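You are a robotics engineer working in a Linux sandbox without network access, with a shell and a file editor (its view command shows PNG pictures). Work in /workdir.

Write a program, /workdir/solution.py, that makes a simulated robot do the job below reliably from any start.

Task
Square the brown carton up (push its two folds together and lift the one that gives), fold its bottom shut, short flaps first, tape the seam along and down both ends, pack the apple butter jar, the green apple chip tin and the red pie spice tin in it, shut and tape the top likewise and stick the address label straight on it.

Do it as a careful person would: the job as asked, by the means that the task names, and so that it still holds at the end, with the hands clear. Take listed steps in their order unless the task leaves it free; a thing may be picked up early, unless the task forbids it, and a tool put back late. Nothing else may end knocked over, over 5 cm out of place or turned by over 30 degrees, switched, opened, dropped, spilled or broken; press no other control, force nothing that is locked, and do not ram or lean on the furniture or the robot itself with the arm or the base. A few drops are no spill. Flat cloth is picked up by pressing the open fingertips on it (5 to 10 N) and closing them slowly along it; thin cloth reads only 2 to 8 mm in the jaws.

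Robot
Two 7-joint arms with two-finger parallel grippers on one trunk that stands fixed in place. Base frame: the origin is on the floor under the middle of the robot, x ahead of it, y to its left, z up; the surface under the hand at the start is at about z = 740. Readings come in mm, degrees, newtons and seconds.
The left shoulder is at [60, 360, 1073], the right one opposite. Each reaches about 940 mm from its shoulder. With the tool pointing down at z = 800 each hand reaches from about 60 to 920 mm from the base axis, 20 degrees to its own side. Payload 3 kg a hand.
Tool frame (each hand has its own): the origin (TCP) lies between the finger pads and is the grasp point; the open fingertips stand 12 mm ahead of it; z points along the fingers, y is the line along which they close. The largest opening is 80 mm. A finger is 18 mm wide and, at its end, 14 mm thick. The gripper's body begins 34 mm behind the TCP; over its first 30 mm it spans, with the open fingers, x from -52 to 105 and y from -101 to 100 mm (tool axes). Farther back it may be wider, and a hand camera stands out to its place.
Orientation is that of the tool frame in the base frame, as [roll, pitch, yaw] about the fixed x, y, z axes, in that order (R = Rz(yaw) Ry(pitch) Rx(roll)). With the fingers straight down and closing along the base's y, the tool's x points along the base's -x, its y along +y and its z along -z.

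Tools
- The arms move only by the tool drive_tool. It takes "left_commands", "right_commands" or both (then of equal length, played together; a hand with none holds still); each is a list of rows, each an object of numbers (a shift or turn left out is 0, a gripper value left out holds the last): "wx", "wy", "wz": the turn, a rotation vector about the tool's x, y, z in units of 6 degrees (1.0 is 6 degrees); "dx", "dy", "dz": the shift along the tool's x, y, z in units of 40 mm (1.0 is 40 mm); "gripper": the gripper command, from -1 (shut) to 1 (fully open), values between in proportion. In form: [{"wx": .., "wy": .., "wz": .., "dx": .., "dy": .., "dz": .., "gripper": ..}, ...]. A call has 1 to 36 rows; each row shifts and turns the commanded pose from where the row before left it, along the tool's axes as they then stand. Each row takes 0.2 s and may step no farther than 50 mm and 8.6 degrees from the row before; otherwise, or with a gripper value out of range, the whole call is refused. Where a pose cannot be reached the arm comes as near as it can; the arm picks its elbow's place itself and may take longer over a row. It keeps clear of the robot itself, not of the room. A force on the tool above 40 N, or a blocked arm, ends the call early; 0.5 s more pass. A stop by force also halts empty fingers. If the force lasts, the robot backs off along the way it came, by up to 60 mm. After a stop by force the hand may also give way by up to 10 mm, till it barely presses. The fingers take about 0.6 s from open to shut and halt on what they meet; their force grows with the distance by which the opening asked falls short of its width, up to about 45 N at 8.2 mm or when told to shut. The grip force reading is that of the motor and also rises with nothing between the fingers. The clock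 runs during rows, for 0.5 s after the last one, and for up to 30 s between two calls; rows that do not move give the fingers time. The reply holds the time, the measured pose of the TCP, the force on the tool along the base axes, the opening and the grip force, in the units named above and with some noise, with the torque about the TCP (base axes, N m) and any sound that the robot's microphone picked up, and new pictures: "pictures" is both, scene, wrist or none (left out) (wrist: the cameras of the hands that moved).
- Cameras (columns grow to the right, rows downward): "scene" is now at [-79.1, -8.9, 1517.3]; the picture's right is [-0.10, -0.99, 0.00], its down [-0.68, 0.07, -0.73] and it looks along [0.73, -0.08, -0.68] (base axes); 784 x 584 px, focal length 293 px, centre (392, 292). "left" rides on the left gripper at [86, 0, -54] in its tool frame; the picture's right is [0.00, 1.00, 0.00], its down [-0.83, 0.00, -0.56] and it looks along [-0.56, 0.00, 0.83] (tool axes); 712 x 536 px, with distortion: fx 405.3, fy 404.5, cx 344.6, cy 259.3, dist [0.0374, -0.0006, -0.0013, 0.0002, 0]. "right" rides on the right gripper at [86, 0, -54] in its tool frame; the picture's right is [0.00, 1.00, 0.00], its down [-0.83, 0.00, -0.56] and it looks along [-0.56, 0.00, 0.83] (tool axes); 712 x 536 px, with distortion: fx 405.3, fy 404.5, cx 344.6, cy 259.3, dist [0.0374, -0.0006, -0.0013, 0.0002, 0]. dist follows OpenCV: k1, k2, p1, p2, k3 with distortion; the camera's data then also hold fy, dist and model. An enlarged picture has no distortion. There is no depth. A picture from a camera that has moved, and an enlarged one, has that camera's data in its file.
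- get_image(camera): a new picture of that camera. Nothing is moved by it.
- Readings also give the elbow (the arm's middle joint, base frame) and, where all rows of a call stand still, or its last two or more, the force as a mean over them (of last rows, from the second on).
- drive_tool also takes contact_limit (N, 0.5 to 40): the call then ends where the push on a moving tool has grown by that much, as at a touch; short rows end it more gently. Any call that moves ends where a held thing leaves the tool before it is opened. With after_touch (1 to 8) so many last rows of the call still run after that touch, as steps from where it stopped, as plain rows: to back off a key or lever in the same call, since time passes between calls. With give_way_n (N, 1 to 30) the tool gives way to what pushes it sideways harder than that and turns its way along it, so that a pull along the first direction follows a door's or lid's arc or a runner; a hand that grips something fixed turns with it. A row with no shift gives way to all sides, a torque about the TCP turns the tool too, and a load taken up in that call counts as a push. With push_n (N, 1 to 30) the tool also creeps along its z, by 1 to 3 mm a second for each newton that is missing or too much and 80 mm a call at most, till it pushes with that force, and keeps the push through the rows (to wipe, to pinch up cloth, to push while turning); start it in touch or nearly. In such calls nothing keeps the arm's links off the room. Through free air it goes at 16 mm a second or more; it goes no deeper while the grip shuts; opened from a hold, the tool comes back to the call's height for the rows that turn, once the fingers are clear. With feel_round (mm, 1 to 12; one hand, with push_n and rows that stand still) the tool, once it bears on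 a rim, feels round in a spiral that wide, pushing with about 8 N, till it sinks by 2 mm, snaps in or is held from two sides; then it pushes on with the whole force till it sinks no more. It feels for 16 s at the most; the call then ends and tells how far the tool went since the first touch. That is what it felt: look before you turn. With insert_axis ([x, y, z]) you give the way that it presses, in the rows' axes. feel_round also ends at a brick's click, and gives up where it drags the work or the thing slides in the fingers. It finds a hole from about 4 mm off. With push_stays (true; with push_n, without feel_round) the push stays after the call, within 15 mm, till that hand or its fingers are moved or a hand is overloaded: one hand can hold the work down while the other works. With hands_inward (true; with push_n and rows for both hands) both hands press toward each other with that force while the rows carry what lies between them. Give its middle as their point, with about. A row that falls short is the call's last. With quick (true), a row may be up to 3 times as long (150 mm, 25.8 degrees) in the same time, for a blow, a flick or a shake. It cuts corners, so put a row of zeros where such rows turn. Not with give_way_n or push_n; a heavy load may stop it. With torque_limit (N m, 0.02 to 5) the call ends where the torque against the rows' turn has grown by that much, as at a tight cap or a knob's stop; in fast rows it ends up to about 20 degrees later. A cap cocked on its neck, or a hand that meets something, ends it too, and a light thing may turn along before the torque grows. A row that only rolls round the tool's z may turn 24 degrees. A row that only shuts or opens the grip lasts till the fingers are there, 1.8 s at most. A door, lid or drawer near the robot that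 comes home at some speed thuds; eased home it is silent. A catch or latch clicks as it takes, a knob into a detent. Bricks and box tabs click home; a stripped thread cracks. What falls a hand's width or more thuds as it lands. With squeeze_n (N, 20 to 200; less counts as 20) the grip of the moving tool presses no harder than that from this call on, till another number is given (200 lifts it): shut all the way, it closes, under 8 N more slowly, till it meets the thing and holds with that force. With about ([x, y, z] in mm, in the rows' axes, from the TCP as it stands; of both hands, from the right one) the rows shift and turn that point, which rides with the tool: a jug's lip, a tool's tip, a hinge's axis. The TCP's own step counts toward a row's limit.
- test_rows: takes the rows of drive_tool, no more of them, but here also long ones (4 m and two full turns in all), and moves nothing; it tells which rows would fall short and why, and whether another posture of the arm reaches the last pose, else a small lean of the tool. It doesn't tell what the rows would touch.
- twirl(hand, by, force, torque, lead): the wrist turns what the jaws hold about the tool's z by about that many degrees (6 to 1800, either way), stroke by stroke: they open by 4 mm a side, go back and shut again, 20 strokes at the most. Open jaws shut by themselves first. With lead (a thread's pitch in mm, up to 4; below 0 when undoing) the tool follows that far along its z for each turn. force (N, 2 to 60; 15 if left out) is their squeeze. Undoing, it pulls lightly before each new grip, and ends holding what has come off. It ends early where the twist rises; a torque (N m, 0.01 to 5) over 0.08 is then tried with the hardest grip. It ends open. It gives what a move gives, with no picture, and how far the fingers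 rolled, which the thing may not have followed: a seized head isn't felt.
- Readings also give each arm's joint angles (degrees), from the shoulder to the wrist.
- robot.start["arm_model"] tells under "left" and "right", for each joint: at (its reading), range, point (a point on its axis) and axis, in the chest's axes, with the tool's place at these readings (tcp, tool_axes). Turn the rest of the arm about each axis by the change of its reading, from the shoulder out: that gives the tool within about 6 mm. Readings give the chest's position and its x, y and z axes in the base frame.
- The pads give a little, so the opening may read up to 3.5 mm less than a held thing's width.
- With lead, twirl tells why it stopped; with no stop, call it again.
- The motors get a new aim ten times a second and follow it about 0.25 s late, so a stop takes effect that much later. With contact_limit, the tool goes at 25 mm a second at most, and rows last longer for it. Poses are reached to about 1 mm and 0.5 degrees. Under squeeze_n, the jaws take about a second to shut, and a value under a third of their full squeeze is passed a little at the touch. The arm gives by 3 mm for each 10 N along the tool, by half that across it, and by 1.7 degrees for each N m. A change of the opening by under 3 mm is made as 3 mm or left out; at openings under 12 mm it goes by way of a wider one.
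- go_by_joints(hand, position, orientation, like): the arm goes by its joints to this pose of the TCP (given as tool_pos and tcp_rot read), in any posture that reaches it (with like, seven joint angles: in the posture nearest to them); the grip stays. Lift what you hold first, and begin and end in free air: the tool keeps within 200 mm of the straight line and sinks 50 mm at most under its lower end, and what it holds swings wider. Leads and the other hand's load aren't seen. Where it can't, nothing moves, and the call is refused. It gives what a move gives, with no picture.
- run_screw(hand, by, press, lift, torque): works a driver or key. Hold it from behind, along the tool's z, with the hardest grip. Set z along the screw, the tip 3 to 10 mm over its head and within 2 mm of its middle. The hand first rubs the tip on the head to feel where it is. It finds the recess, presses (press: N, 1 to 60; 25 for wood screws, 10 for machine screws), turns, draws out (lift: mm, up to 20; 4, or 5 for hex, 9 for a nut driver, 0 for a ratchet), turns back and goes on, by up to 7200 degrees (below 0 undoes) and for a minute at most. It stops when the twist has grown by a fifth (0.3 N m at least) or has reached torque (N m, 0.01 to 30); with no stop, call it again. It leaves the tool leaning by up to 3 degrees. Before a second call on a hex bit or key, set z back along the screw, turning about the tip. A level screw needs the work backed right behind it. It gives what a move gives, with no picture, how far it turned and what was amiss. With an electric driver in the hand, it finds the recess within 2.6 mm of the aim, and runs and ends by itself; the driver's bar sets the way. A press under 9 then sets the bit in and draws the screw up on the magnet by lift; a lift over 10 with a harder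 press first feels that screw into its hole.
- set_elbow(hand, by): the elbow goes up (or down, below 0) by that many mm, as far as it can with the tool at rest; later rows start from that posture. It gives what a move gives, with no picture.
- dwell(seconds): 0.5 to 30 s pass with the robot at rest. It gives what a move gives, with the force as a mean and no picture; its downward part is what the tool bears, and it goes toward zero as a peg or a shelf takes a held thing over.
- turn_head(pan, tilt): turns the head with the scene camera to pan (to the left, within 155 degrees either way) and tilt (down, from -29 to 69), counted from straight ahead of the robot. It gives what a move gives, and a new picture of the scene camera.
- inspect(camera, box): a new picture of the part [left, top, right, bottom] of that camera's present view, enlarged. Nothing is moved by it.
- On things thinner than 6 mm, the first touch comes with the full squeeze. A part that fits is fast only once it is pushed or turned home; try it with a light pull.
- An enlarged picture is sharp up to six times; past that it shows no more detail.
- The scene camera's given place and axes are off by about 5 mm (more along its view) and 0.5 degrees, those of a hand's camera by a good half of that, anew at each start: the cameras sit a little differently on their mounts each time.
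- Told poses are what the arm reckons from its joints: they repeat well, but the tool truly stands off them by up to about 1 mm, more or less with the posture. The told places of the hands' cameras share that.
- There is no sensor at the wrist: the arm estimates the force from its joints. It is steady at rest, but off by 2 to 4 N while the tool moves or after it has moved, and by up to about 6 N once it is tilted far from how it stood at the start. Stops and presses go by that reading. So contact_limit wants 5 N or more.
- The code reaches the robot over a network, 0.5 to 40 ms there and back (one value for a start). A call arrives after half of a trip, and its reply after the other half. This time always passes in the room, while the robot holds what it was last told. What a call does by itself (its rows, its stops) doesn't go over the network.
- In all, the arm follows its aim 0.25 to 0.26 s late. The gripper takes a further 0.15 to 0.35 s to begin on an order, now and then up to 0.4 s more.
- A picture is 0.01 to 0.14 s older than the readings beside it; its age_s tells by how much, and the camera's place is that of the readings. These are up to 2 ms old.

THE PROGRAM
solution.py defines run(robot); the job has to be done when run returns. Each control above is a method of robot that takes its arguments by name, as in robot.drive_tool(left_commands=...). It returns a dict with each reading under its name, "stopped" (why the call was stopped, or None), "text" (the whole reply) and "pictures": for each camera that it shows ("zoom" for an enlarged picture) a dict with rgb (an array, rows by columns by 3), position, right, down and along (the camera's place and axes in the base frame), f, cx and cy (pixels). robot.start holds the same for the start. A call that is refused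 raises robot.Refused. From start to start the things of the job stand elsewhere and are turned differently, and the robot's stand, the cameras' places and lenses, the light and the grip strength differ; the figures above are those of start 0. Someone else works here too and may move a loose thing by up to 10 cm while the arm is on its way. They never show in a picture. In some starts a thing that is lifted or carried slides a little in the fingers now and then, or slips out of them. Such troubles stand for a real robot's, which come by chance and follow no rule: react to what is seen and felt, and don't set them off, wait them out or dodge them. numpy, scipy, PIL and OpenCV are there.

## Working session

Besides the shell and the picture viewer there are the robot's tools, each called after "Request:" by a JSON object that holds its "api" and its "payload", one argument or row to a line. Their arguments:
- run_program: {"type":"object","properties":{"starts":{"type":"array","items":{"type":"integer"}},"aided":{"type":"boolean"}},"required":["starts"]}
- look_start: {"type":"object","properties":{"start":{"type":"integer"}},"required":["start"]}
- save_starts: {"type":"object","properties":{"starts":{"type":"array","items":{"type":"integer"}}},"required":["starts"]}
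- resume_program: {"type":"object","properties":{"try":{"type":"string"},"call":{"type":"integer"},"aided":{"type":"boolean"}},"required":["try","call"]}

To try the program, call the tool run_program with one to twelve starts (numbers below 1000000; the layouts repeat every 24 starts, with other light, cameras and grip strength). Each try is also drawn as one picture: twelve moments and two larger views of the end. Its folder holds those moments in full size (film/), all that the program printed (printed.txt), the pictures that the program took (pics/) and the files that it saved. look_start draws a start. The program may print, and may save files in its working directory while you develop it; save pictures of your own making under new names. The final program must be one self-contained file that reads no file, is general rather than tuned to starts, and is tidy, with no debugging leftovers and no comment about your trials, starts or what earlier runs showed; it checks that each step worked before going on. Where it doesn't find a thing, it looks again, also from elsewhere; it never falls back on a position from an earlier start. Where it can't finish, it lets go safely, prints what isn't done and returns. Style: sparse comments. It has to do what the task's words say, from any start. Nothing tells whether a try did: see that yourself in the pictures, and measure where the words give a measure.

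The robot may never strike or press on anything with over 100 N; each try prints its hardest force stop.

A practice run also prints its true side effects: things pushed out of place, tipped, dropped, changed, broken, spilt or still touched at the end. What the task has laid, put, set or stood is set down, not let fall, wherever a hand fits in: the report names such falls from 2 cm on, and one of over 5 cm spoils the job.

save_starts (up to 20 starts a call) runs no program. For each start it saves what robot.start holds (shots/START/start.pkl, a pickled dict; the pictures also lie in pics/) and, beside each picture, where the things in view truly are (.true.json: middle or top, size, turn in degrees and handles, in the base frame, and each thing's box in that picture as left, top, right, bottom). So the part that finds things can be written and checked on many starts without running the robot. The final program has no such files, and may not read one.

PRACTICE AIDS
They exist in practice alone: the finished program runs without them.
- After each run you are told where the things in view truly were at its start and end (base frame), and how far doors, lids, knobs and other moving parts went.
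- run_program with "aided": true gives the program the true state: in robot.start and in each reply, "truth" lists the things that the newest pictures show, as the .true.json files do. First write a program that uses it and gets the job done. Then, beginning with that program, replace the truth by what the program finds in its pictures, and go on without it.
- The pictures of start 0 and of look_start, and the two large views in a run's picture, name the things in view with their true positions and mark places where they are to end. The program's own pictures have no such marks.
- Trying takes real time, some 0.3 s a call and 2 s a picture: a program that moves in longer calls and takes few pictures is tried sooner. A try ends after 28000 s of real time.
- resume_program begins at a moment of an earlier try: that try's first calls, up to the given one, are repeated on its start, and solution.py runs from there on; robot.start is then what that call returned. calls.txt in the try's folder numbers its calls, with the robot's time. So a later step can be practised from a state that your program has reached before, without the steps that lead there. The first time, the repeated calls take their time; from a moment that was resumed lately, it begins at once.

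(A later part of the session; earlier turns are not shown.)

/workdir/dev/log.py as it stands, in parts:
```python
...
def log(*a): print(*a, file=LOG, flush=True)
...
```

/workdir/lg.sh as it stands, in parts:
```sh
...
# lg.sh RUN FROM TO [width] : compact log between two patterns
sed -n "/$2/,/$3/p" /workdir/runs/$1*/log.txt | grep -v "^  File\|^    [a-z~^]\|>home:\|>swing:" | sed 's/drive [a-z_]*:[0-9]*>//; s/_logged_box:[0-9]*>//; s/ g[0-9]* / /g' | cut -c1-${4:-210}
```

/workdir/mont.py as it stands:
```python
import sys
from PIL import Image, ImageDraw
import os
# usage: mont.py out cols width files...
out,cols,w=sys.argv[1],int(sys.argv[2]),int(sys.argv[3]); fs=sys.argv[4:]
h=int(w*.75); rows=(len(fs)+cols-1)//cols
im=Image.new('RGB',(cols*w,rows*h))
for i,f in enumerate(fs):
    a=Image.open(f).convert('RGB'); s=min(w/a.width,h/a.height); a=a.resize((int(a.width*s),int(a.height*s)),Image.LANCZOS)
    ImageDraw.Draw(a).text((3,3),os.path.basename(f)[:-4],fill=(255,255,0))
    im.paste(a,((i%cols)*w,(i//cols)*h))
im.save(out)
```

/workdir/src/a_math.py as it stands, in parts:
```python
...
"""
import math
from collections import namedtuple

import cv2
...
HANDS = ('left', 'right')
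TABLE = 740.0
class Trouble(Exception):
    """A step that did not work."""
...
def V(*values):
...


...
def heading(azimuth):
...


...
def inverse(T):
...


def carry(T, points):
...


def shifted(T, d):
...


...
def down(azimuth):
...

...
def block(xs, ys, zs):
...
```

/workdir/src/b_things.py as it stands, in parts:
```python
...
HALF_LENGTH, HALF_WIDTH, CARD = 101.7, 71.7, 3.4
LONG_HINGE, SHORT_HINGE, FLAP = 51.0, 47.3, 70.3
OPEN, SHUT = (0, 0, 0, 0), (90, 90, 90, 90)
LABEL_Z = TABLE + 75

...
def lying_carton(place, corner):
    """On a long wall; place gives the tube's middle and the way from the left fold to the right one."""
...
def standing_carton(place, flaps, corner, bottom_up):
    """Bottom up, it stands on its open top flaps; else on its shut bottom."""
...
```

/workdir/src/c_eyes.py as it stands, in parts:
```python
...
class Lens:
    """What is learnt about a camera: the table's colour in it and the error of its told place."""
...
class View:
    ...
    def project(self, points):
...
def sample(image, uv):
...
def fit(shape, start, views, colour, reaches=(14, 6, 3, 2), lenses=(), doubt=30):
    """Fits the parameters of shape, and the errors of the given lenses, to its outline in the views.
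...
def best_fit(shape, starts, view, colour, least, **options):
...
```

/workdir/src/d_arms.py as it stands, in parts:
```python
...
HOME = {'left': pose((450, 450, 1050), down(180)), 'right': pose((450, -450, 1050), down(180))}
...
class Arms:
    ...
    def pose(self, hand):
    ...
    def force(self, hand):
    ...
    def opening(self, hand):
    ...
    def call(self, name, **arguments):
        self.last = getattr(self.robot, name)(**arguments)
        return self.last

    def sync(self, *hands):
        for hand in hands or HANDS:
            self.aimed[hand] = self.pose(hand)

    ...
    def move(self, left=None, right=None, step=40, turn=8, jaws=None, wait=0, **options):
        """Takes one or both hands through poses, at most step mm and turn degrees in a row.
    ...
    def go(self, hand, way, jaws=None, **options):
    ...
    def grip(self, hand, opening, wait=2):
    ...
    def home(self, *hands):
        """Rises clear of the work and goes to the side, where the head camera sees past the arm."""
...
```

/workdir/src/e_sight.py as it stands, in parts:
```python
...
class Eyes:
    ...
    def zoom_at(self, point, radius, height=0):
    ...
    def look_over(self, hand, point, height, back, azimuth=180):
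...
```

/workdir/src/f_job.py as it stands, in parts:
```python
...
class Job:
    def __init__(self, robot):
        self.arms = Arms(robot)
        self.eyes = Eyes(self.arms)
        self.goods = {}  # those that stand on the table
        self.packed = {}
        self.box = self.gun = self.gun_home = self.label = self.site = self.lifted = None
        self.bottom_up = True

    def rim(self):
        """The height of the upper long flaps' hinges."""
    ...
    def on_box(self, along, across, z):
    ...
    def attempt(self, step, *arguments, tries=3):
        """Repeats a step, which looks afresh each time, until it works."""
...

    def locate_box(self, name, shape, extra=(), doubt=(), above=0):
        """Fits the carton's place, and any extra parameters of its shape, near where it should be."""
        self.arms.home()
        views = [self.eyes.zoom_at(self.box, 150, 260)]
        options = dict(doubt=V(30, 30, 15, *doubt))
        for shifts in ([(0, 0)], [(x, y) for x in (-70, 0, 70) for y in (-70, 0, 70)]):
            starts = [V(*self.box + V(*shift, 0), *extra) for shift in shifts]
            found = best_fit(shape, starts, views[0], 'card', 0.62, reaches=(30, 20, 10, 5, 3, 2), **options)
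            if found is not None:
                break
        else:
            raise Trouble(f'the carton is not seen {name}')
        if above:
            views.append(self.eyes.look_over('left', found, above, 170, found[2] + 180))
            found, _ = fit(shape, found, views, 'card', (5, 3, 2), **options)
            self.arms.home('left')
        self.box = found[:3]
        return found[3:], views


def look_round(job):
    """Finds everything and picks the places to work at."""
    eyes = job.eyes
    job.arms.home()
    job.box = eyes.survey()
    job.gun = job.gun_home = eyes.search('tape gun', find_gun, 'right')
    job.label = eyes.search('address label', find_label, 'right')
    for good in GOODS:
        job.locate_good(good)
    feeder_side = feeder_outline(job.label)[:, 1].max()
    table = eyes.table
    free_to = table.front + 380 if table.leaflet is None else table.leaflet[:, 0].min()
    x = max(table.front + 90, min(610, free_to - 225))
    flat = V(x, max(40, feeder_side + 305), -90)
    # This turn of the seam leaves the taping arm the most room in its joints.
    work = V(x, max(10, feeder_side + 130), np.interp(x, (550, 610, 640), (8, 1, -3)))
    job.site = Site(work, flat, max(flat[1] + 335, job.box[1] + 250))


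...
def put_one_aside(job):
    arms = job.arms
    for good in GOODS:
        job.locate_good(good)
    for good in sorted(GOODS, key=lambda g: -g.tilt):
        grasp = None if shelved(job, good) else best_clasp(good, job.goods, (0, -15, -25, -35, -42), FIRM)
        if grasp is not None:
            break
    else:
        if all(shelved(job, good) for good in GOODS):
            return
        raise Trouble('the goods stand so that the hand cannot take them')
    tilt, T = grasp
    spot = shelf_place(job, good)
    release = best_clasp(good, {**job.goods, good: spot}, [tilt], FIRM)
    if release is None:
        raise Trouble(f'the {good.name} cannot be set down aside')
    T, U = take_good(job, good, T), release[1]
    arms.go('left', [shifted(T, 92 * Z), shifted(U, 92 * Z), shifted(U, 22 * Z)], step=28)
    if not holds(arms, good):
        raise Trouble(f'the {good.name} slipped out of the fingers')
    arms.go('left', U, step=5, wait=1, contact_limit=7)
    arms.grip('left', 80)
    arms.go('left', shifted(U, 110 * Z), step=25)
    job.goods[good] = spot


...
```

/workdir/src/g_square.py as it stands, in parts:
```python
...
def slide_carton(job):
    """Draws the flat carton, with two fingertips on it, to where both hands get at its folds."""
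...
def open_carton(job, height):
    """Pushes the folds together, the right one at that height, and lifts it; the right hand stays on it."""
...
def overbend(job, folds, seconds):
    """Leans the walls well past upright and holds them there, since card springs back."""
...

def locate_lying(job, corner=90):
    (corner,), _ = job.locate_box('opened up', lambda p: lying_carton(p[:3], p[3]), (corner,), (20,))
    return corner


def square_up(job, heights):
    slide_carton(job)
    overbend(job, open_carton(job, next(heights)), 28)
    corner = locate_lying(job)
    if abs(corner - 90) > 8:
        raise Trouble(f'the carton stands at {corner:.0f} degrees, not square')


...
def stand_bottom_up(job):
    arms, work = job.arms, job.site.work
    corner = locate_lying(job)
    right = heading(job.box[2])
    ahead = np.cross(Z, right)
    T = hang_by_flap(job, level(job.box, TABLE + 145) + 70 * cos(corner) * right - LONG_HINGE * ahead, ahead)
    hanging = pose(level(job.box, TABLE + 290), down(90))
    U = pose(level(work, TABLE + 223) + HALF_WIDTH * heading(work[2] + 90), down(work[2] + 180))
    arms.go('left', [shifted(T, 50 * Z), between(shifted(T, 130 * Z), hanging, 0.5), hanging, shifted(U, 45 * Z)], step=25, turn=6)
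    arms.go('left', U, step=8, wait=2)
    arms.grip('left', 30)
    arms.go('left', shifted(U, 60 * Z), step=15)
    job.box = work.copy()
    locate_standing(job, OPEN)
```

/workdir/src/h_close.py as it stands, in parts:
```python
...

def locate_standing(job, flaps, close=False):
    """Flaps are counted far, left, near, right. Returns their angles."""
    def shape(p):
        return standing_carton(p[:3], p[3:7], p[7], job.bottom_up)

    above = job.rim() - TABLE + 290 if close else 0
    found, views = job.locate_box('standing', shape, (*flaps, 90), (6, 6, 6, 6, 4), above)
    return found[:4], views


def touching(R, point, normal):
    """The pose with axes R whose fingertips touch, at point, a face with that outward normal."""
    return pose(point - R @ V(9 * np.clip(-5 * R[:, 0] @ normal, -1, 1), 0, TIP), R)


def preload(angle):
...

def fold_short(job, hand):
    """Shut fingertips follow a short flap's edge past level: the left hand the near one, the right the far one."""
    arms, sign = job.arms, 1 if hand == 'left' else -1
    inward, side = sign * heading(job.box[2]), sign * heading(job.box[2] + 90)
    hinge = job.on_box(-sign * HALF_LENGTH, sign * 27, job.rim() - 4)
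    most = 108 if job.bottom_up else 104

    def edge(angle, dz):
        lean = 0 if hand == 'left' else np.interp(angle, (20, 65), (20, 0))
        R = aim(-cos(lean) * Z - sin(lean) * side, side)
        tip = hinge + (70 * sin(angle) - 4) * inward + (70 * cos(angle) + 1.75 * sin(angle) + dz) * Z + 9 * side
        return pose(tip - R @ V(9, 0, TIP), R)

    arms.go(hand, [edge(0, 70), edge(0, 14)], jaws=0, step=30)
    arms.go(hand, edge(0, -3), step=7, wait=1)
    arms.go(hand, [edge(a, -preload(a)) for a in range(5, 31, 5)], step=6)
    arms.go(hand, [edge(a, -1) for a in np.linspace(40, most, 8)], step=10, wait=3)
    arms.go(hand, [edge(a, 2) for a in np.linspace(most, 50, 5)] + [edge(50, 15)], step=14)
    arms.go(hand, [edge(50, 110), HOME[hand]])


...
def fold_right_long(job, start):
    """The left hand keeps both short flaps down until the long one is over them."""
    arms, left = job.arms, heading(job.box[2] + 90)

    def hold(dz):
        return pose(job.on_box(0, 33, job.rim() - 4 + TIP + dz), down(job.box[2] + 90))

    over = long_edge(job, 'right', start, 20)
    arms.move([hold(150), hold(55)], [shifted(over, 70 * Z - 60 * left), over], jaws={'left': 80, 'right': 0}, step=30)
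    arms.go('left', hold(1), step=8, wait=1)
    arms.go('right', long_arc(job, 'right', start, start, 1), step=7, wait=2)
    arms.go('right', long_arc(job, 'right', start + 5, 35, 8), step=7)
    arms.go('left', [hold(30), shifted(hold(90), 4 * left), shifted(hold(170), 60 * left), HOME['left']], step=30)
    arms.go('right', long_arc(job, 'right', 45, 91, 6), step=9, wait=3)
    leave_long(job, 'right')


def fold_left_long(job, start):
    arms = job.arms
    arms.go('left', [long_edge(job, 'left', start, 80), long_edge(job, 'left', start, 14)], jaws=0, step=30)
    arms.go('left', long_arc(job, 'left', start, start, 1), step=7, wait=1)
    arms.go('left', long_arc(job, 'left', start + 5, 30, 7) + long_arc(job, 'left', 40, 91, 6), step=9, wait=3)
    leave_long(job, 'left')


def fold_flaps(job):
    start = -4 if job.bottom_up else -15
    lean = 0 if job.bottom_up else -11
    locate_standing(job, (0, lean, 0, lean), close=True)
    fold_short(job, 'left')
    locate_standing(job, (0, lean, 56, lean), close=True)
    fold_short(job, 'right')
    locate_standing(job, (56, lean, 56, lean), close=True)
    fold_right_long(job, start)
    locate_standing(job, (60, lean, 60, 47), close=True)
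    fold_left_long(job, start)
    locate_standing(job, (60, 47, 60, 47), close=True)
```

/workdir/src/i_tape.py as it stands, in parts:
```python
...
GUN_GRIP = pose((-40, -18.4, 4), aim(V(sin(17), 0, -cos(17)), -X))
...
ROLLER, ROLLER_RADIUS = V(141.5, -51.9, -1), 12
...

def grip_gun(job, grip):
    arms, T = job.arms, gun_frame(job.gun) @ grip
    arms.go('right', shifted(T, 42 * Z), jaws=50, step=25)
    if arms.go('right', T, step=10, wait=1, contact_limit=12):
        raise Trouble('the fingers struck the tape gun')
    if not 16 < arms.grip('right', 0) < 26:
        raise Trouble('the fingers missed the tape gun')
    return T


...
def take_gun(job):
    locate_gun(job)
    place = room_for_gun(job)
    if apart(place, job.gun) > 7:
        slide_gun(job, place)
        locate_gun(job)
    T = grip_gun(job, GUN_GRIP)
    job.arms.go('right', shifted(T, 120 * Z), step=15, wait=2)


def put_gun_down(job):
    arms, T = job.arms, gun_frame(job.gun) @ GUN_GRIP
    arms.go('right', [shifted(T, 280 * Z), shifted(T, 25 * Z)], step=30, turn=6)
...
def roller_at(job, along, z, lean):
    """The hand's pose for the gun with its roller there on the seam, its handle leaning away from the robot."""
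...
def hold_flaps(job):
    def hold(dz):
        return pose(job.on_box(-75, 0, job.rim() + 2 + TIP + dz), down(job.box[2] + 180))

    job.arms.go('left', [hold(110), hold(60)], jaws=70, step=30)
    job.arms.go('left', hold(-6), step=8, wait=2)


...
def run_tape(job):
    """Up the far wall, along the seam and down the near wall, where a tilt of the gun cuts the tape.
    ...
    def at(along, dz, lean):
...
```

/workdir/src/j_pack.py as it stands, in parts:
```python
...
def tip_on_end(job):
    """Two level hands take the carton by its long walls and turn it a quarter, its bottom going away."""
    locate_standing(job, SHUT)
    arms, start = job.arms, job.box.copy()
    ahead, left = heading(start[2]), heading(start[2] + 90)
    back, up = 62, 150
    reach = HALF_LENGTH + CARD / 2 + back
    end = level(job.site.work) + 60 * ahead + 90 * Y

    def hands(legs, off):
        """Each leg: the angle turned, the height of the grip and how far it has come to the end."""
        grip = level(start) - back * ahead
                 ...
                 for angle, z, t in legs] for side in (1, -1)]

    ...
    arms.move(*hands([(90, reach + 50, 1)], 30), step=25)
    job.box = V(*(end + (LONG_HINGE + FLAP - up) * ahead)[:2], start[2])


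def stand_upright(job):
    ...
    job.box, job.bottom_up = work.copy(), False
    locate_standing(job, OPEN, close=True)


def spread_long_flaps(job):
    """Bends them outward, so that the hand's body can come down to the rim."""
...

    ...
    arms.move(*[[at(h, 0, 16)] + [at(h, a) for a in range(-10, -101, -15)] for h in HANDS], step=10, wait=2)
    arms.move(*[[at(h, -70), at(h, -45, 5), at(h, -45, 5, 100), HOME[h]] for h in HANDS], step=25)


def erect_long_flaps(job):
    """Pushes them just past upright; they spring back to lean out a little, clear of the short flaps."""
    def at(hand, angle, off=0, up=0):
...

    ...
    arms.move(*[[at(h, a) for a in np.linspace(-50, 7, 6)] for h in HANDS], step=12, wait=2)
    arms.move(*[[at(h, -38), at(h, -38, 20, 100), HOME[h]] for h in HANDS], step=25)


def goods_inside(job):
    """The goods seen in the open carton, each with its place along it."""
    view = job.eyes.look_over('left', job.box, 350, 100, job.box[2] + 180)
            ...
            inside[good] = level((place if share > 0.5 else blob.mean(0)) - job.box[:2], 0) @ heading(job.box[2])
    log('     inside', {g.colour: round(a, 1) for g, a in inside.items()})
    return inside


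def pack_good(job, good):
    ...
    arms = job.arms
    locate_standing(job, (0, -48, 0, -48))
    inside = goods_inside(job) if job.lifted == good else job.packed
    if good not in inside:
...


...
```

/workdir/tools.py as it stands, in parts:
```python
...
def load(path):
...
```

```bash
cd /workdir; ls runs | tail -3
sed -n '/^def run_tape/,$p' src/i_tape.py; python3 mont.py v/a.png 2 600 $(ls runs/054_start0/pics/*.png | tail -2)
```

```text
052_start0
053_start0
054_start0
def run_tape(job):
    """Up the far wall, along the seam and down the near wall, where a tilt of the gun cuts the tape.

    The roller is felt onto each face and lifted round the corners, on which it would jam.
    """
    arms, top, ahead = job.arms, job.rim() + 1.75, heading(job.box[2])
    wall = HALF_LENGTH + CARD / 2 + ROLLER_RADIUS

    def at(along, dz, lean):
        return roller_at(job, along, top + dz, lean)

    def bear(way, normal, push, give):
        """How far into the face the roller has to be aimed to push so hard; give is in mm for a newton."""
        idle, depth = arms.force('right') @ normal, push * give * 0.7
        for _ in range(4):
            arms.go('right', way(depth), step=4, wait=2)
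            missing = push - (arms.force('right') @ normal - idle)
            log('     bear', round(depth, 1), round(missing, 1))
            if abs(missing) < 1.5:
                break
            depth += missing * give
        return depth

    def roll(*way):
        if arms.go('right', way, step=5, wait=1, contact_limit=11):
            raise Trouble('the tape gun caught on the carton')

    arms.go('right', [shifted(arms.aimed['right'], 200 * Z), at(145, 50, 5)], step=30, turn=6)
    arms.go('right', at(wall + 16, -48, 5), step=20, wait=2)
    far = wall - bear(lambda d: at(wall - d, -48, 5), ahead, 6.5, 1.1)
    roll(at(far, -4, 5), at(far + 2, 20, 5))
    arms.go('right', at(94, 20, 15), step=6, turn=4, wait=2)
    high = ROLLER_RADIUS - bear(lambda d: at(94, ROLLER_RADIUS - d, 15), Z, 8, 0.5)
    roll(at(20, high, 15))
    hold_from_the_side(job)
    roll(at(-98, high, 15))
    arms.go('right', [at(-108, high + 6, 5), at(-wall - 4, high, -30), at(-wall - 7, -9, -62)], step=12, turn=5, wait=2)
    near = bear(lambda d: at(d - wall, -9, -62), -ahead, 6.5, 0.75) - wall
    roll(at(near, -76, -62))
    # The gun's side plate would strike the carton's edge before the blade cuts, so it comes up a little.
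    for depth, lean in ((60, -42), (57, -38), (54, -35), (48, -31)):
        arms.go('right', at(near - 3, -depth, lean), turn=3, wait=1)
        if 'snap' in arms.last['text']:
            break
    arms.go('right', [at(-135, -depth, lean), at(-135, 40, -15)], step=15, turn=4)
    T = arms.aimed['left']
    arms.go('left', [shifted(T, 30 * Z), shifted(T, 80 * Z + 80 * heading(job.box[2] + 90)), HOME['left']], step=30)
    arms.go('right', at(-60, 90, 5), step=30, turn=6)


def taped_share(job, view, stations):
    """At how many of the stations (along, z) the middle of the carton differs in colour from its sides."""
    def colours(across):
        points = np.array([[job.on_box(along, b, z) for b in across] for along, z in stations])
        return np.log(np.median(sample(view.rgb, view.project(points)), axis=1) + 10)

    sides = (colours(range(-55, -36, 2)) + colours(range(37, 56, 2))) / 2
    contrast = np.linalg.norm(colours(range(-12, 13, 2)) - sides, axis=1)
    log('     contrast', (contrast * 100).round().astype(int))
    return (contrast > 0.1).mean()


def tape_holds(job):
    """Whether tape is seen along the seam and down both ends."""
    _, (view,) = locate_standing(job, SHUT)
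    top, wall = job.rim() + 1.75, HALF_LENGTH + CARD / 2
    seam = taped_share(job, view, [(along, top) for along in range(-90, 91, 10)])
    near = taped_share(job, view, [(-wall, top - depth) for depth in range(10, 70, 3)])
    job.arms.go('left', pose(job.on_box(40, 120, top + 120), down(job.box[2] + 100)), jaws=80)
    view = job.eyes.look_over('left', job.on_box(wall, 0, 0), top - TABLE + 110, 75, job.box[2] + 15)
    far = taped_share(job, view, [(wall, top - depth) for depth in range(10, 70, 3)])
    job.arms.go('left', pose(job.on_box(40, 120, top + 120), down(job.box[2] + 100)))
    return seam, near, far


def tape_seam(job):
    job.attempt(take_gun)
    hold_flaps(job)
    run_tape(job)
    put_gun_down(job)
    log(tape_holds(job))
```

View /workdir/v/a.png

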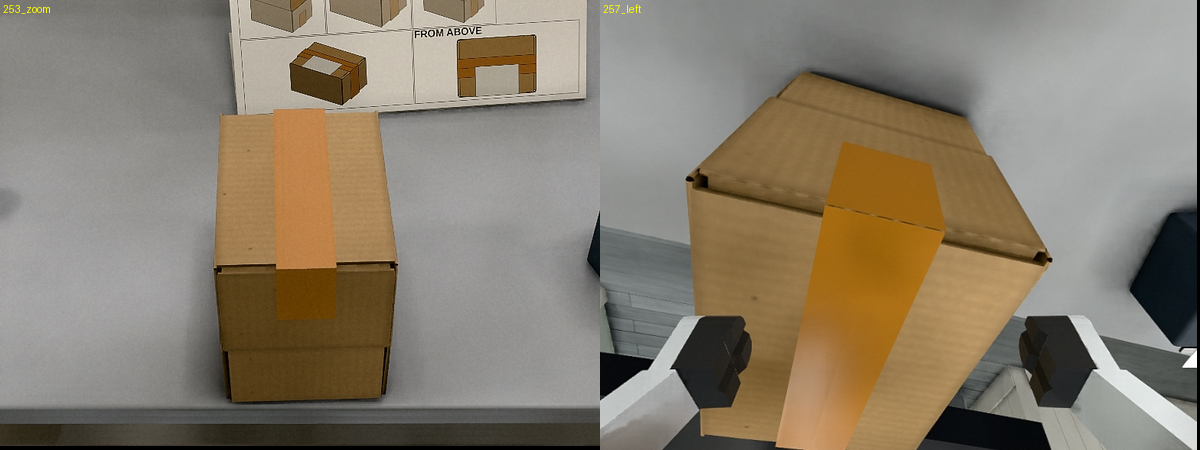

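```bash
cd /workdir; ls runs/044_start0/pics/ | grep png | tr '\n' ' '; grep "box standing\|get_i" runs/044_start0/log.txt | cut -c1-200; python3 mont.py v/a.png 5 320 $(ls runs/044_start0/pics/*left.png | head -5) runs/050_start0/pics/{344,354,365,378,387}_left.png runs/050_start0/pics/{342,352,363,376,385}_zoom.png
```

```text
159_zoom.png 160_scene.png 161_zoom.png 163_left.png 172_zoom.png 175_left.png 184_zoom.png 186_left.png 198_zoom.png 200_left.png 208_zoom.png 210_left.png 212_zoom.png 214_right.png 245_zoom.png 247_left.png 131 [0.0] get_i run_stages:1520>restore:1512  [601.0, -61.0, 861.0] 1.0 90
134 [252.8] get_i locate_box:788>look_over:690 front T=1.2 left wall=86.0 right wall=86.0 [601.0, -61.0, 861.0] 1.0 90
      box standing [604.7  11.3   1.3] [ 1.2 -0.5  0.4  0.6 86.2]
144 [279.1] get_i locate_box:788>look_over:690 left B=57.5 left wall=87.3 right wall=87.3 [600.0, -57.0, 861.0] 2.0 90
      box standing [602.2  15.    1.7] [ 1.2 -0.5 60.8  0.3 87.4]
154 [305.7] get_i locate_box:788>look_over:690 back B=-1.2 front T=1.0 left B=57.5 left wall=87.4 right B=58.6 right wall=87.4 [602.0, -60.0, 861.0] 1.0 90
      box standing [603.5  12.    1.3] [57.3 -1.1 64.   0.6 87.7]
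166 [339.2] get_i locate_box:788>look_over:690 back B=-1.4 front B=43.8 left B=88.4 left wall=87.3 right B=83.4 right wall=87.3 [604.0, -48.0, 861.0] 1.0 90
      box standing [605.7  24.5   1.4] [61.5 -0.6 72.4 43.3 87.1]
175 [362.4] get_i locate_box:788>look_over:690 back B=41.5 back T=1.1 front B=37.5 left B=85.8 left wall=89.9 right B=85.9 right wall=89.9 [611.0, -68.0, 861.0] 2.0 90
      box standing [608.4   3.8   1.8] [65.3 41.6 67.  38.  90.2]
179 [368.6] get_i take_gun:1230>locate_gun:1193 back B=41.5 [611.0, -68.0, 861.0] 2.0 90
208 [449.2] get_i locate_box:788>look_over:690 back B=90.3 front B=90.3 front T=1.0 left B=90.0 left wall=89.9 right B=90.0 right wall=89.9 [624.0, -66.0, 861.0] 6.0 90
      box standing [617.2   6.1   5.7] [93.  85.9 90.  86.3 90.1]
```

View /workdir/v/a.png

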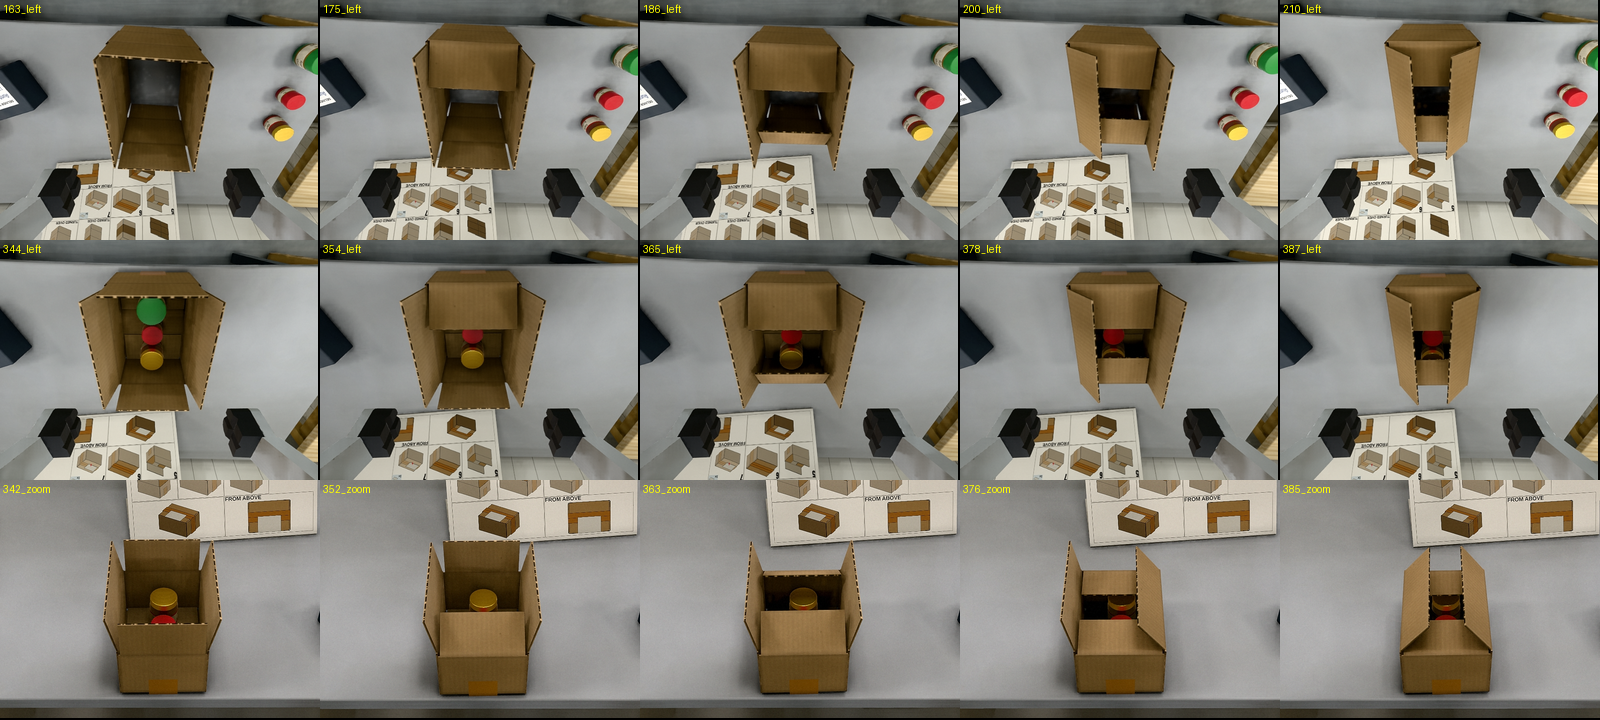

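```bash
cd /workdir; cat > t10.py <<'EOF'
from lib import *
def lens_of(state,cam):
    d=json.load(open(state)); l=Lens(3,.3); l.grey,l.error=V(*d['lenses'][cam][0]),V(*d['lenses'][cam][1]); return l
def flap_angles(view, box, corner, bottom_up):
    shade=np.log(view.rgb[...,0]+20)
    sharp=np.hypot(*np.gradient(shade))
    angles=np.arange(-20,96,3); out=[]
    for k in range(4):
        sc=[]
        for a in angles:
            s=standing_carton(box,(a,)*4,corner,bottom_up)[3*k+1]
            best=0
            for i,j in ((1,5),(3,7)):
                t=np.linspace(.3,.7,30)[:,None]
                best=max(best,np.median(sample(sharp,view.project(s[i]*(1-t)+s[j]*t)[None])))
            sc.append(best)
        sc=np.array(sc); i=sc.argmax(); far=abs(angles-angles[i])>12
        out.append(f'{angles[i]:3d} {sc[i]*100:4.1f}/{sc[far].max()*100:4.1f}@{angles[far][sc[far].argmax()]:3d}')
    return ' | '.join(out)
L=lens_of('runs/044_start0/state_fold1.json','left'); S=lens_of('runs/044_start0/state_fold1.json','scene')
for run,names,bu,lean in (('044',[(161,163),(172,175),(184,186),(198,200),(208,210)],True,0),('050',[(342,344),(352,354),(363,365),(376,378),(385,387)],False,-11)):
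    for (z,l),fl in zip(names,[(0,lean,0,lean),(0,lean,56,lean),(56,lean,56,lean),(75,lean,75,43),(85,40,85,40)]):
        vs=[View(tools.load(f'runs/{run}_start0/pics/{z}_zoom.png'),S),View(tools.load(f'runs/{run}_start0/pics/{l}_left.png'),L)]
        shape=lambda p: standing_carton(p[:3],p[3:7],p[7],bu)
        p,sh=fit(shape,V(608,10,1,*fl,90),vs[:1],'card',(30,20,10,5,3,2),doubt=V(30,30,15,6,6,6,6,4))
        p,sh=fit(shape,p,vs,'card',(5,3,2),doubt=V(30,30,15,6,6,6,6,4))
        print(run,l,p,round(sh,2)); 
        for v in vs: print('     ',flap_angles(v,p[:3],p[7],bu))
EOF
python3 t10.py
```

```text
044 163 [604.7  11.3   1.3   1.2  -0.5   0.4   0.6  86.2] 0.96
        1 16.4/ 5.1@ 55 |  -2 39.7/ 3.4@ 13 |  -2 41.1/40.8@ 85 |   1 35.9/ 2.8@ 16
       -2 18.5/ 4.2@ 85 |  -2 19.8/ 6.2@ 22 |   1 26.6/ 2.0@ 22 |   1 22.4/ 5.7@ 16
044 175 [602.2  15.    1.7   1.2  -0.5  60.8   0.3  87.4] 0.95
        4 17.3/ 5.0@ 55 |  -2 37.3/ 2.9@ 13 |  25 37.5/36.7@ 58 |   1 40.5/ 2.7@ 16
        1 19.1/ 4.0@ 85 |  -2 19.9/ 5.8@ 22 |  70 15.9/15.7@ 55 |   1 31.9/ 5.3@ 16
044 186 [603.5  12.    1.3  57.3  -1.1  64.    0.6  87.7] 0.94
       58 34.1/ 2.3@ 82 |   1 28.4/ 3.1@ 22 |  55 43.2/42.6@ 28 |   1 36.7/ 3.3@ 16
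       58 33.2/10.7@ 25 |   1 22.1/ 5.1@ 22 |  64 18.5/ 6.9@-14 |   1 22.6/ 7.9@ 25
044 200 [605.7  24.5   1.4  78.9  -0.6  83.6  43.3  87.1] 0.94
       85 35.6/ 5.4@ 52 |  -2 36.5/ 2.4@ 94 |  88 49.5/30.6@ -2 |  43 27.6/ 3.3@  7
       85 41.3/11.1@ 25 |  -2 18.0/ 8.1@ 19 |  43 41.5/39.6@ 85 |  46 26.7/ 4.1@ 82
044 210 [608.7   3.8   1.7  88.3  41.6  80.7  38.2  90.2] 0.94
       85 35.1/ 8.0@ 49 |  43 36.7/ 3.0@  7 |  85 43.0/17.9@  1 |  37 27.8/ 3.5@ 10
       88 49.1/11.8@ 25 |  43 32.0/ 3.2@ 73 |  49 49.7/43.2@ 82 |  37 27.9/ 2.4@ 52
050 344 [613.6   8.5   0.7   0.7 -12.3  -0.1 -12.1  90.3] 0.91
        1 25.2/ 3.7@ 73 | -14 39.0/ 7.3@ 10 |   1 24.6/20.1@ 91 | -14 31.3/ 9.5@ 10
        1 21.7/ 3.7@ 43 | -14 21.5/ 5.4@ 22 |  -2 27.5/ 8.1@ 91 | -14 28.9/ 5.3@ 16
050 354 [611.9   8.6   0.8   0.8 -12.3  56.  -12.1  90.2] 0.91
        1 29.8/ 3.6@ 76 | -14 36.7/ 8.6@ 10 |  34 33.9/33.7@ 55 | -14 32.2/ 8.4@ 10
        1 16.2/ 3.6@ 43 | -14 20.9/ 7.3@ 22 |  55 11.5/ 8.9@ 70 | -11 29.6/ 5.9@ 16
050 365 [612.8   7.9   1.3  57.9 -12.3  56.  -12.1  90.1] 0.88
       55 33.0/27.6@ 10 | -11 35.6/10.4@  7 |  37 39.3/38.7@ 52 | -14 29.2/ 4.8@ 46
       55 27.7/20.4@  1 | -14 20.2/12.5@ 52 |  67 13.8/ 6.5@-20 | -14 27.4/10.5@ 49
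050 378 [613.6  12.    0.5  79.6 -11.6  75.   37.   89.6] 0.92
       85 24.9/23.3@ 10 | -11 24.0/23.8@ 10 |  82 16.8/13.3@  7 |  37 28.4/ 2.8@  4
       85 30.6/15.3@  1 | -11 26.5/19.6@ 16 |  49 25.2/22.5@ 82 |  37 24.3/ 5.7@ 52
050 387 [614.1   8.    1.2  88.1  40.3  85.   37.1  90.1] 0.92
       85 30.1/24.1@ 10 |  40 28.4/ 3.3@  4 |  52 16.2/15.9@ 37 |  37 28.9/ 7.3@  7
       85 29.2/14.6@  1 |  40 24.3/ 5.3@ 55 |  46 11.6/ 9.2@ 82 |  37 23.8/ 4.2@ 52
```

```bash
cd /workdir; python3 - <<'EOF'
import re
def edit(f, *pairs):
    s=open(f).read()
    for a,b in pairs:
        assert s.count(a)==1, (f,a,s.count(a))
        s=s.replace(a,b)
    open(f,'w').write(s)
def between(f,a,b,new):
    s=open(f).read(); i=s.index(a); j=s.index(b,i) if b else len(s)
    open(f,'w').write(s[:i]+new+s[j:])

edit('src/b_things.py', ("OPEN, SHUT = (0, 0, 0, 0), (90, 90, 90, 90)\n",
 "FAR, LEFT, NEAR, RIGHT = range(4)\nOPEN, SPREAD, SPRUNG, SHUT = V(0, 0, 0, 0), V(0, -48, 0, -48), V(85, 41, 85, 41), V(90, 90, 90, 90)\n"))

edit('src/d_arms.py', ("""        self.last = getattr(self.robot, name)(**arguments)
        return self.last
""", """        try:
            self.last = getattr(self.robot, name)(**arguments)
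        except self.robot.Refused as refusal:
            raise Trouble(f'the robot refused a move ({refusal})') from None
        return self.last
"""))

edit('src/f_job.py', ("        self.bottom_up = True\n", "        self.bottom_up, self.flaps = True, OPEN\n"))
between('src/f_job.py', "    def locate_box(", "def look_round", '''    def locate_box(self, name, shape, guesses=((),), doubt=(), above=0):
        """Fits the carton's place near where it should be, and any further parameters from their guesses."""
        self.arms.home()
        options = dict(doubt=V(30, 30, 15, *doubt))
        for radius, shifts in ((150, (0,)), (250, (-70, 0, 70))):
            views = [self.eyes.zoom_at(self.box, radius, 260)]
            starts = [V(*self.box + shift, *guess) for shift in block(shifts, shifts, (0,)) for guess in guesses]
            found = best_fit(shape, starts, views[0], 'card', 0.7, reaches=(30, 20, 10, 5, 3, 2), **options)
            if found is not None:
                break
        else:
            raise Trouble(f'the carton is not seen {name}')
        if above:
            views.append(self.eyes.look_over('left', found, above, 170, found[2] + 180))
            found, _ = fit(shape, found, views, 'card', (5, 3, 2), **options)
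            self.arms.home('left')
        self.box = found[:3]
        return found[3:], views


''')

edit('src/g_square.py',
 ("""def locate_lying(job, corner=90):
    (corner,), _ = job.locate_box('opened up', lambda p: lying_carton(p[:3], p[3]), (corner,), (20,))""",
  """def locate_lying(job):
    (corner,), _ = job.locate_box('opened up', lambda p: lying_carton(p[:3], p[3]), [(90,)], (20,))"""),
 ("""def square_up(job, heights):
    slide_carton(job)
    overbend(job, open_carton(job, next(heights)), 28)
""", """def square_up(job):
    slide_carton(job)
    overbend(job, open_carton(job, next(job.fold_heights)), 28)
"""))
edit('src/f_job.py', ("        self.packed = {}\n", "        self.packed = {}\n        self.fold_heights = itertools.cycle((9, 10.5, 8))\n"))
edit('src/a_math.py', ("import math\nfrom collections import namedtuple\n", "import itertools\nimport math\nfrom collections import namedtuple\nfrom functools import partial\n"))

between('src/h_close.py', "def locate_standing", "def touching", '''def locate_standing(job, *guesses, close=False):
    """Finds the standing carton and the angles of its upper flaps, which are like one of the guesses."""
    def shape(p):
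        return standing_carton(p[:3], p[3:7], p[7], job.bottom_up)

    above = job.rim() - TABLE + 290 if close else 0
    found, views = job.locate_box('standing', shape, [(*flaps, 90) for flaps in guesses], (6, 6, 6, 6, 4), above)
    job.flaps = found[:4]
    if close:
        job.flaps[NEAR] = near_flap_angle(job, views[1], found[4])
    return views


def near_flap_angle(job, view, corner):
    """This flap is no part of the outline, so it is found by the sharp line of its free edge."""
    sharp = np.hypot(*np.gradient(np.log(view.rgb[..., 0] + 20)))

    def sharpness(angle):
        flap = standing_carton(job.box, OPEN + angle, corner, job.bottom_up)[3 * NEAR + 1]
        edges = flap[[1, 3], None] + np.linspace(0.3, 0.7, 30)[:, None] * (flap[5] - flap[1])
        return np.median(sample(sharp, view.project(edges)), axis=1).max()

    return max(range(-12, 80, 2), key=sharpness)


''')
edit('src/h_close.py',
 ("def fold_short(job, hand):", "def fold_short(hand, job, start):"),
 ("""    arms.go(hand, [edge(0, 70), edge(0, 14)], jaws=0, step=30)
    arms.go(hand, edge(0, -3), step=7, wait=1)
    arms.go(hand, [edge(a, -preload(a)) for a in range(5, 31, 5)], step=6)
    arms.go(hand, [edge(a, -1) for a in np.linspace(40, most, 8)], step=10, wait=3)
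""", """    start = start if start > 8 else 0
    arms.go(hand, [edge(start, 70), edge(start, 14)], jaws=0, step=30)
    arms.go(hand, edge(start, -preload(start)), step=7, wait=1)
    arms.go(hand, [edge(a, -preload(a)) for a in np.linspace(start + 5, start + 30, 6)], step=6)
    arms.go(hand, [edge(a, -1) for a in np.linspace(start + 40, most, 8)], step=10, wait=3)
"""),
 ("""    arms, left = job.arms, heading(job.box[2] + 90)

    def hold(dz):
        return pose(job.on_box(0, 33""", """    arms, left, start = job.arms, heading(job.box[2] + 90), start - 3.5

    def hold(dz):
        return pose(job.on_box(0, 33"""),
 ("""def fold_left_long(job, start):
    arms = job.arms
""", """def fold_left_long(job, start):
    arms, start = job.arms, start - 3.5
"""))
between('src/h_close.py', "def fold_flaps", None, '''def fold_flaps(job):
    """The short flaps first. Each one springs back to about its rest angle until tape holds it."""
    order = ((NEAR, partial(fold_short, 'left'), 57), (FAR, partial(fold_short, 'right'), 57),
             (RIGHT, fold_right_long, 41), (LEFT, fold_left_long, 41))
    locate_standing(job, job.flaps, close=True)
    for k, (flap, fold, rest) in enumerate(order):
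        if any(job.flaps[later] > angle - 16 for later, _, angle in order[k:]):
            continue
        before = job.flaps.copy()
        fold(job, before[flap])
        job.flaps[flap] = rest
        locate_standing(job, job.flaps, before, close=True)
        if job.flaps[flap] <= rest - 16:
            raise Trouble('a flap has not stayed folded')
''')

edit('src/i_tape.py',
 ("""    job.arms.go('left', [hold(110), hold(60)], jaws=70, step=30)
    job.arms.go('left', hold(-6), step=8, wait=2)
""", """    arms = job.arms
    arms.go('left', [hold(110), hold(60)], jaws=70, step=30, wait=1)
    idle = arms.force('left')[2]
    arms.go('left', hold(-7), step=8, wait=2)
    if arms.force('left')[2] - idle < 6:
        raise Trouble('the fingers have not come down on the flaps')
"""),
 ("""            log('     bear', round(depth, 1), round(missing, 1))
            if abs(missing) < 1.5:
                break
            depth += missing * give
        return depth
""", """            if abs(missing) < 1.5:
                break
            depth += missing * give
        if missing > 3.5:
            raise Trouble('the roller does not bear on the carton')
        return depth
"""),
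 ("""    job.arms.go('right', shifted(T, 120 * Z), step=15, wait=2)

""", """    job.arms.go('right', shifted(T, 120 * Z), step=15, wait=2)
    if not holds_gun(job.arms):
        raise Trouble('the tape gun slipped out of the fingers')

"""),
 ("""    if not 16 < arms.grip('right', 0) < 26:
        raise""", """    arms.grip('right', 0)
    if not holds_gun(arms):
        raise"""),
 ("def grip_gun(job, grip):", "def holds_gun(arms):\n    return 16 < arms.opening('right') < 28\n\n\ndef grip_gun(job, grip):"))
between('src/i_tape.py', "    arms.go('right', [at(-135, -depth, lean), at(-135, 40, -15)]", None, '''    arms.go('right', at(-135, -depth, lean), step=15)


def leave_seam(job):
    """The gun comes off the carton before the hand that steadies it."""
    arms, top = job.arms, job.rim() + 1.75
    roller = carry(arms.aimed['right'] @ inverse(GUN_GRIP), ROLLER)
    arms.go('right', shifted(arms.aimed['right'], max(0, top + 45 - roller[2]) * Z), step=15)
    T = arms.aimed['left']
    arms.go('left', [shifted(T, 30 * Z), shifted(T, 80 * Z + 80 * heading(job.box[2] + 90)), HOME['left']], step=30)
    if roller[1] > job.box[1] - 100:
        arms.go('right', roller_at(job, -60, top + 90, 5), step=30, turn=6)


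def taped(job, view, stations, least):
    """Whether at nearly all the stations (along, z) the carton's middle differs in colour from its sides."""
    def colours(across):
        points = np.array([[job.on_box(along, b, z) for b in across] for along, z in stations])
        return np.log(np.median(sample(view.rgb, view.project(points)), axis=1) + 10)

    sides = (colours(range(-55, -36, 2)) + colours(range(37, 56, 2))) / 2
    return (np.linalg.norm(colours(range(-12, 13, 2)) - sides, axis=1) > least).mean() > 0.9


def check_tape(job):
    view, = locate_standing(job, SHUT, SPRUNG)
    top, wall = job.rim() + 1.75, HALF_LENGTH + CARD / 2
    if job.flaps[[LEFT, RIGHT]].min() < 70 or not taped(job, view, [(a, top) for a in range(-90, 91, 6)], 0.09):
        raise Trouble('the tape does not run along the whole seam')
    near = taped(job, view, [(-wall, top - depth) for depth in range(12, 36, 2)], 0.4)
    aside = pose(job.on_box(40, 120, top + 120), down(job.box[2] + 100))
    job.arms.go('left', aside, jaws=80)
    view = job.eyes.look_over('left', job.on_box(wall, 0, 0), top - TABLE + 110, 75, job.box[2] + 15)
    job.arms.go('left', aside)
    if not (near and taped(job, view, [(wall, top - depth) for depth in range(12, 36, 2)], 0.4)):
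        raise Trouble('the tape does not reach down both ends')


def tape_seam(job):
    locate_standing(job, SPRUNG, SHUT, close=True)
    job.attempt(take_gun)
    try:
        hold_flaps(job)
        run_tape(job)
    finally:
        leave_seam(job)
        if holds_gun(job.arms):
            put_gun_down(job)
    check_tape(job)
''')

edit('src/j_pack.py',
 ("""    job.box = V(*(end + (LONG_HINGE + FLAP - up) * ahead)[:2], start[2])
""", """    job.box = V(*(end + (LONG_HINGE + FLAP - up) * ahead)[:2], start[2])
    job.locate_box('on its end', carton_on_end)
"""),
 ("""    locate_standing(job, OPEN, close=True)


def spread""", """    locate_standing(job, OPEN)


def spread"""),
 ("""    arms = job.arms
    arms.move(*[[at(h, 0, -30, 120)""", """    arms = job.arms
    locate_standing(job, job.flaps, close=True)
    arms.move(*[[at(h, 0, -30, 120)"""),
 ("""at(h, -45, 5, 100), HOME[h]] for h in HANDS], step=25)
""", """at(h, -45, 5, 100), HOME[h]] for h in HANDS], step=25)
    locate_standing(job, SPREAD, OPEN)
    if job.flaps[[LEFT, RIGHT]].max() > -30:
        raise Trouble('the long flaps have not stayed spread')
"""),
 ("""    arms = job.arms
    arms.move(*[[at(h, -50, 35, 100)""", """    arms = job.arms
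    locate_standing(job, job.flaps)
    arms.move(*[[at(h, -50, 35, 100)"""),
 ("""at(h, -38, 20, 100), HOME[h]] for h in HANDS], step=25)
""", """at(h, -38, 20, 100), HOME[h]] for h in HANDS], step=25)
    locate_standing(job, SPREAD / 4, SPREAD)
    if job.flaps[[LEFT, RIGHT]].min() < -25:
        raise Trouble('the long flaps have not come up')
"""),
 ("    log('     inside', {g.colour: round(a, 1) for g, a in inside.items()})\n", ""),
 ("    locate_standing(job, (0, -48, 0, -48))\n", "    locate_standing(job, job.flaps)\n"))
EOF
sed -n '/== gunback/,$p' runs/050_start0/log.txt | sed 's/drive [a-z_]*:[0-9]*>//; s/ g[0-9]* / /' | cut -c1-170 | head -32; python3 mont.py v/a.png 3 520 runs/050_start0/pics/{438_right,442_right,445_right,454_zoom,456_left,474_left}.png
```

```text
== gunback done, call 378, t=832 box [615.3   8.3   1.4]
379 [832.3] inspe _logged_box:1576>locate_box:779  [619.0, -63.0, 792.0] -179.0 90
380 [835.8] look_over:689 |l p532.2,6.3,1081.0 F-0.5,-0.1,-1.3 o79.4 q25,7,12,108,-2,65,40 
381 [835.8] get_i locate_box:789>look_over:690 back T=90.3 front T=90.3 left B=89.7 left T=90.0 left wall=89.9 right B=89.7 right T=90.0 right wall=89.9 [619.0, -63.0, 79
382 [839.1] home:638 |l p449.4,450.2,1049.6 F-1.0,0.6,0.1 o79.4 q4,-26,-17,147,-8,58,-6 
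      box standing [615.9   8.7   1.5] [93.3 85.5 90.  85.  90. ]
383 [839.1] inspe search:724>zoom_across:686  [619.0, -63.0, 792.0] -179.0 90
384 [842.0] look_over:689 |r p603.3,-378.9,956.7 F-1.2,0.9,0.4 o79.9 q-6,8,4,127,-0,46,-21 
385 [842.0] get_i take_label:1486>look_over:690 back T=90.3 front B=90.0 front T=90.3 left B=89.7 left T=90.0 left wall=89.9 right T=90.0 right wall=89.9 [619.0, -63.0, 7
386 [846.8] go_by take_label:1496>swing:620 |r p522.9,-408.3,952.9 F-1.6,1.2,0.2 o79.9 q-104,35,84,139,-161,-2,20 
387 [848.7] take_label:1497 |r p537.1,-402.1,823.4 F-1.8,0.6,1.1 o40.1 q-93,64,63,138,-156,15,-13 
388 [850.7] take_label:1498 |r p579.5,-387.0,822.7 F-1.0,0.6,-0.2 o40.1 q-86,67,63,132,-150,17,-17 
389 [850.7] get_i _label:1591>take_label:1499 back T=90.3 front B=90.0 front T=90.3 left B=89.7 left T=90.0 left wall=89.9 right T=90.0 right wall=89.9 [619.0, -63.0, 792
390 [852.7] take_label:1500 |r p582.3,-386.1,836.2 F9.9,3.5,16.5 o0.5 q-88,67,64,133,-150,17,-16 
391 [856.6] take_label:1502 |r p622.4,-372.1,935.3 F-1.4,1.2,-0.5 o0.2 q-83,48,70,130,-127,8,-20 
392 [856.6] get_i _label:1591>take_label:1503 back T=90.3 front B=90.0 front T=90.3 left B=89.7 left T=90.0 left wall=89.9 right T=90.0 right wall=89.9 [619.0, -63.0, 792
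393 [861.7] stick_label:1514 |r p601.2,-21.1,942.2 F-1.7,0.1,0.4 o0.2 q-31,45,72,124,-116,56,20 
394 [866.8] stick_label:1515 |r p565.6,-21.6,872.9 F-0.3,1.1,1.4 o0.2 q-26,48,66,128,-125,60,29 
395 [868.4] stick_label:1516 |r p565.6,-21.6,872.9 F-1.4,1.4,1.4 o20.4 q-26,48,66,128,-125,60,29 
396 [871.5] stick_label:1517 |r p533.4,-22.4,878.1 F-0.2,1.9,0.1 o20.4 q-28,46,70,133,-123,62,32 
397 [873.2] stick_label:1518 |r p518.6,-23.2,924.0 F-0.8,-0.3,-0.2 o20.4 q-34,41,78,136,-117,61,29 
== label done, call 397, t=873 box [615.9   8.7   1.5]
398 [875.4] home:638 |r p518.9,-22.7,1019.9 F-1.9,1.2,0.1 o20.4 q-49,36,96,136,-104,59,18 
399 [878.8] go_by home:641>swing:620 |r p449.9,-449.9,1050.4 F-0.7,0.3,-0.6 o20.4 q-13,-24,0,147,0,57,-13 
400 [878.8] inspe _logged_box:1576>locate_box:779  [616.0, -63.0, 792.0] -179.0 90
401 [882.3] look_over:689 |l p531.0,6.1,1079.8 F-0.4,0.6,-1.1 o79.4 q24,7,13,109,-2,65,39 
402 [882.3] get_i locate_box:789>look_over:690 back T=90.3 front B=90.0 front T=90.3 left B=89.7 left T=90.0 left wall=89.9 right B=89.7 right T=90.0 right wall=89.9 [616
403 [885.6] home:638 |l p450.6,450.5,1050.1 F-1.4,-0.4,-1.2 o79.4 q4,-25,-16,147,-8,58,-6 
      box standing [613.8   8.4   1.3] [92.4 85.1 90.  85.6 90.2]
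404 [890.6] press_label:1526 |l p650.0,-21.5,871.5 F-0.9,1.2,0.4 o30.0 q29,40,4,89,-3,51,36 
405 [892.3] press_label:1527 |l p649.6,-21.3,856.8 F-1.9,1.4,3.8 o30.0 q29,42,4,90,-3,49,36 
406 [893.5] press_label:1528 |l p650.2,-21.2,871.8 F-2.1,0.2,-1.1 o30.0 q29,40,4,90,-3,50,36 
```

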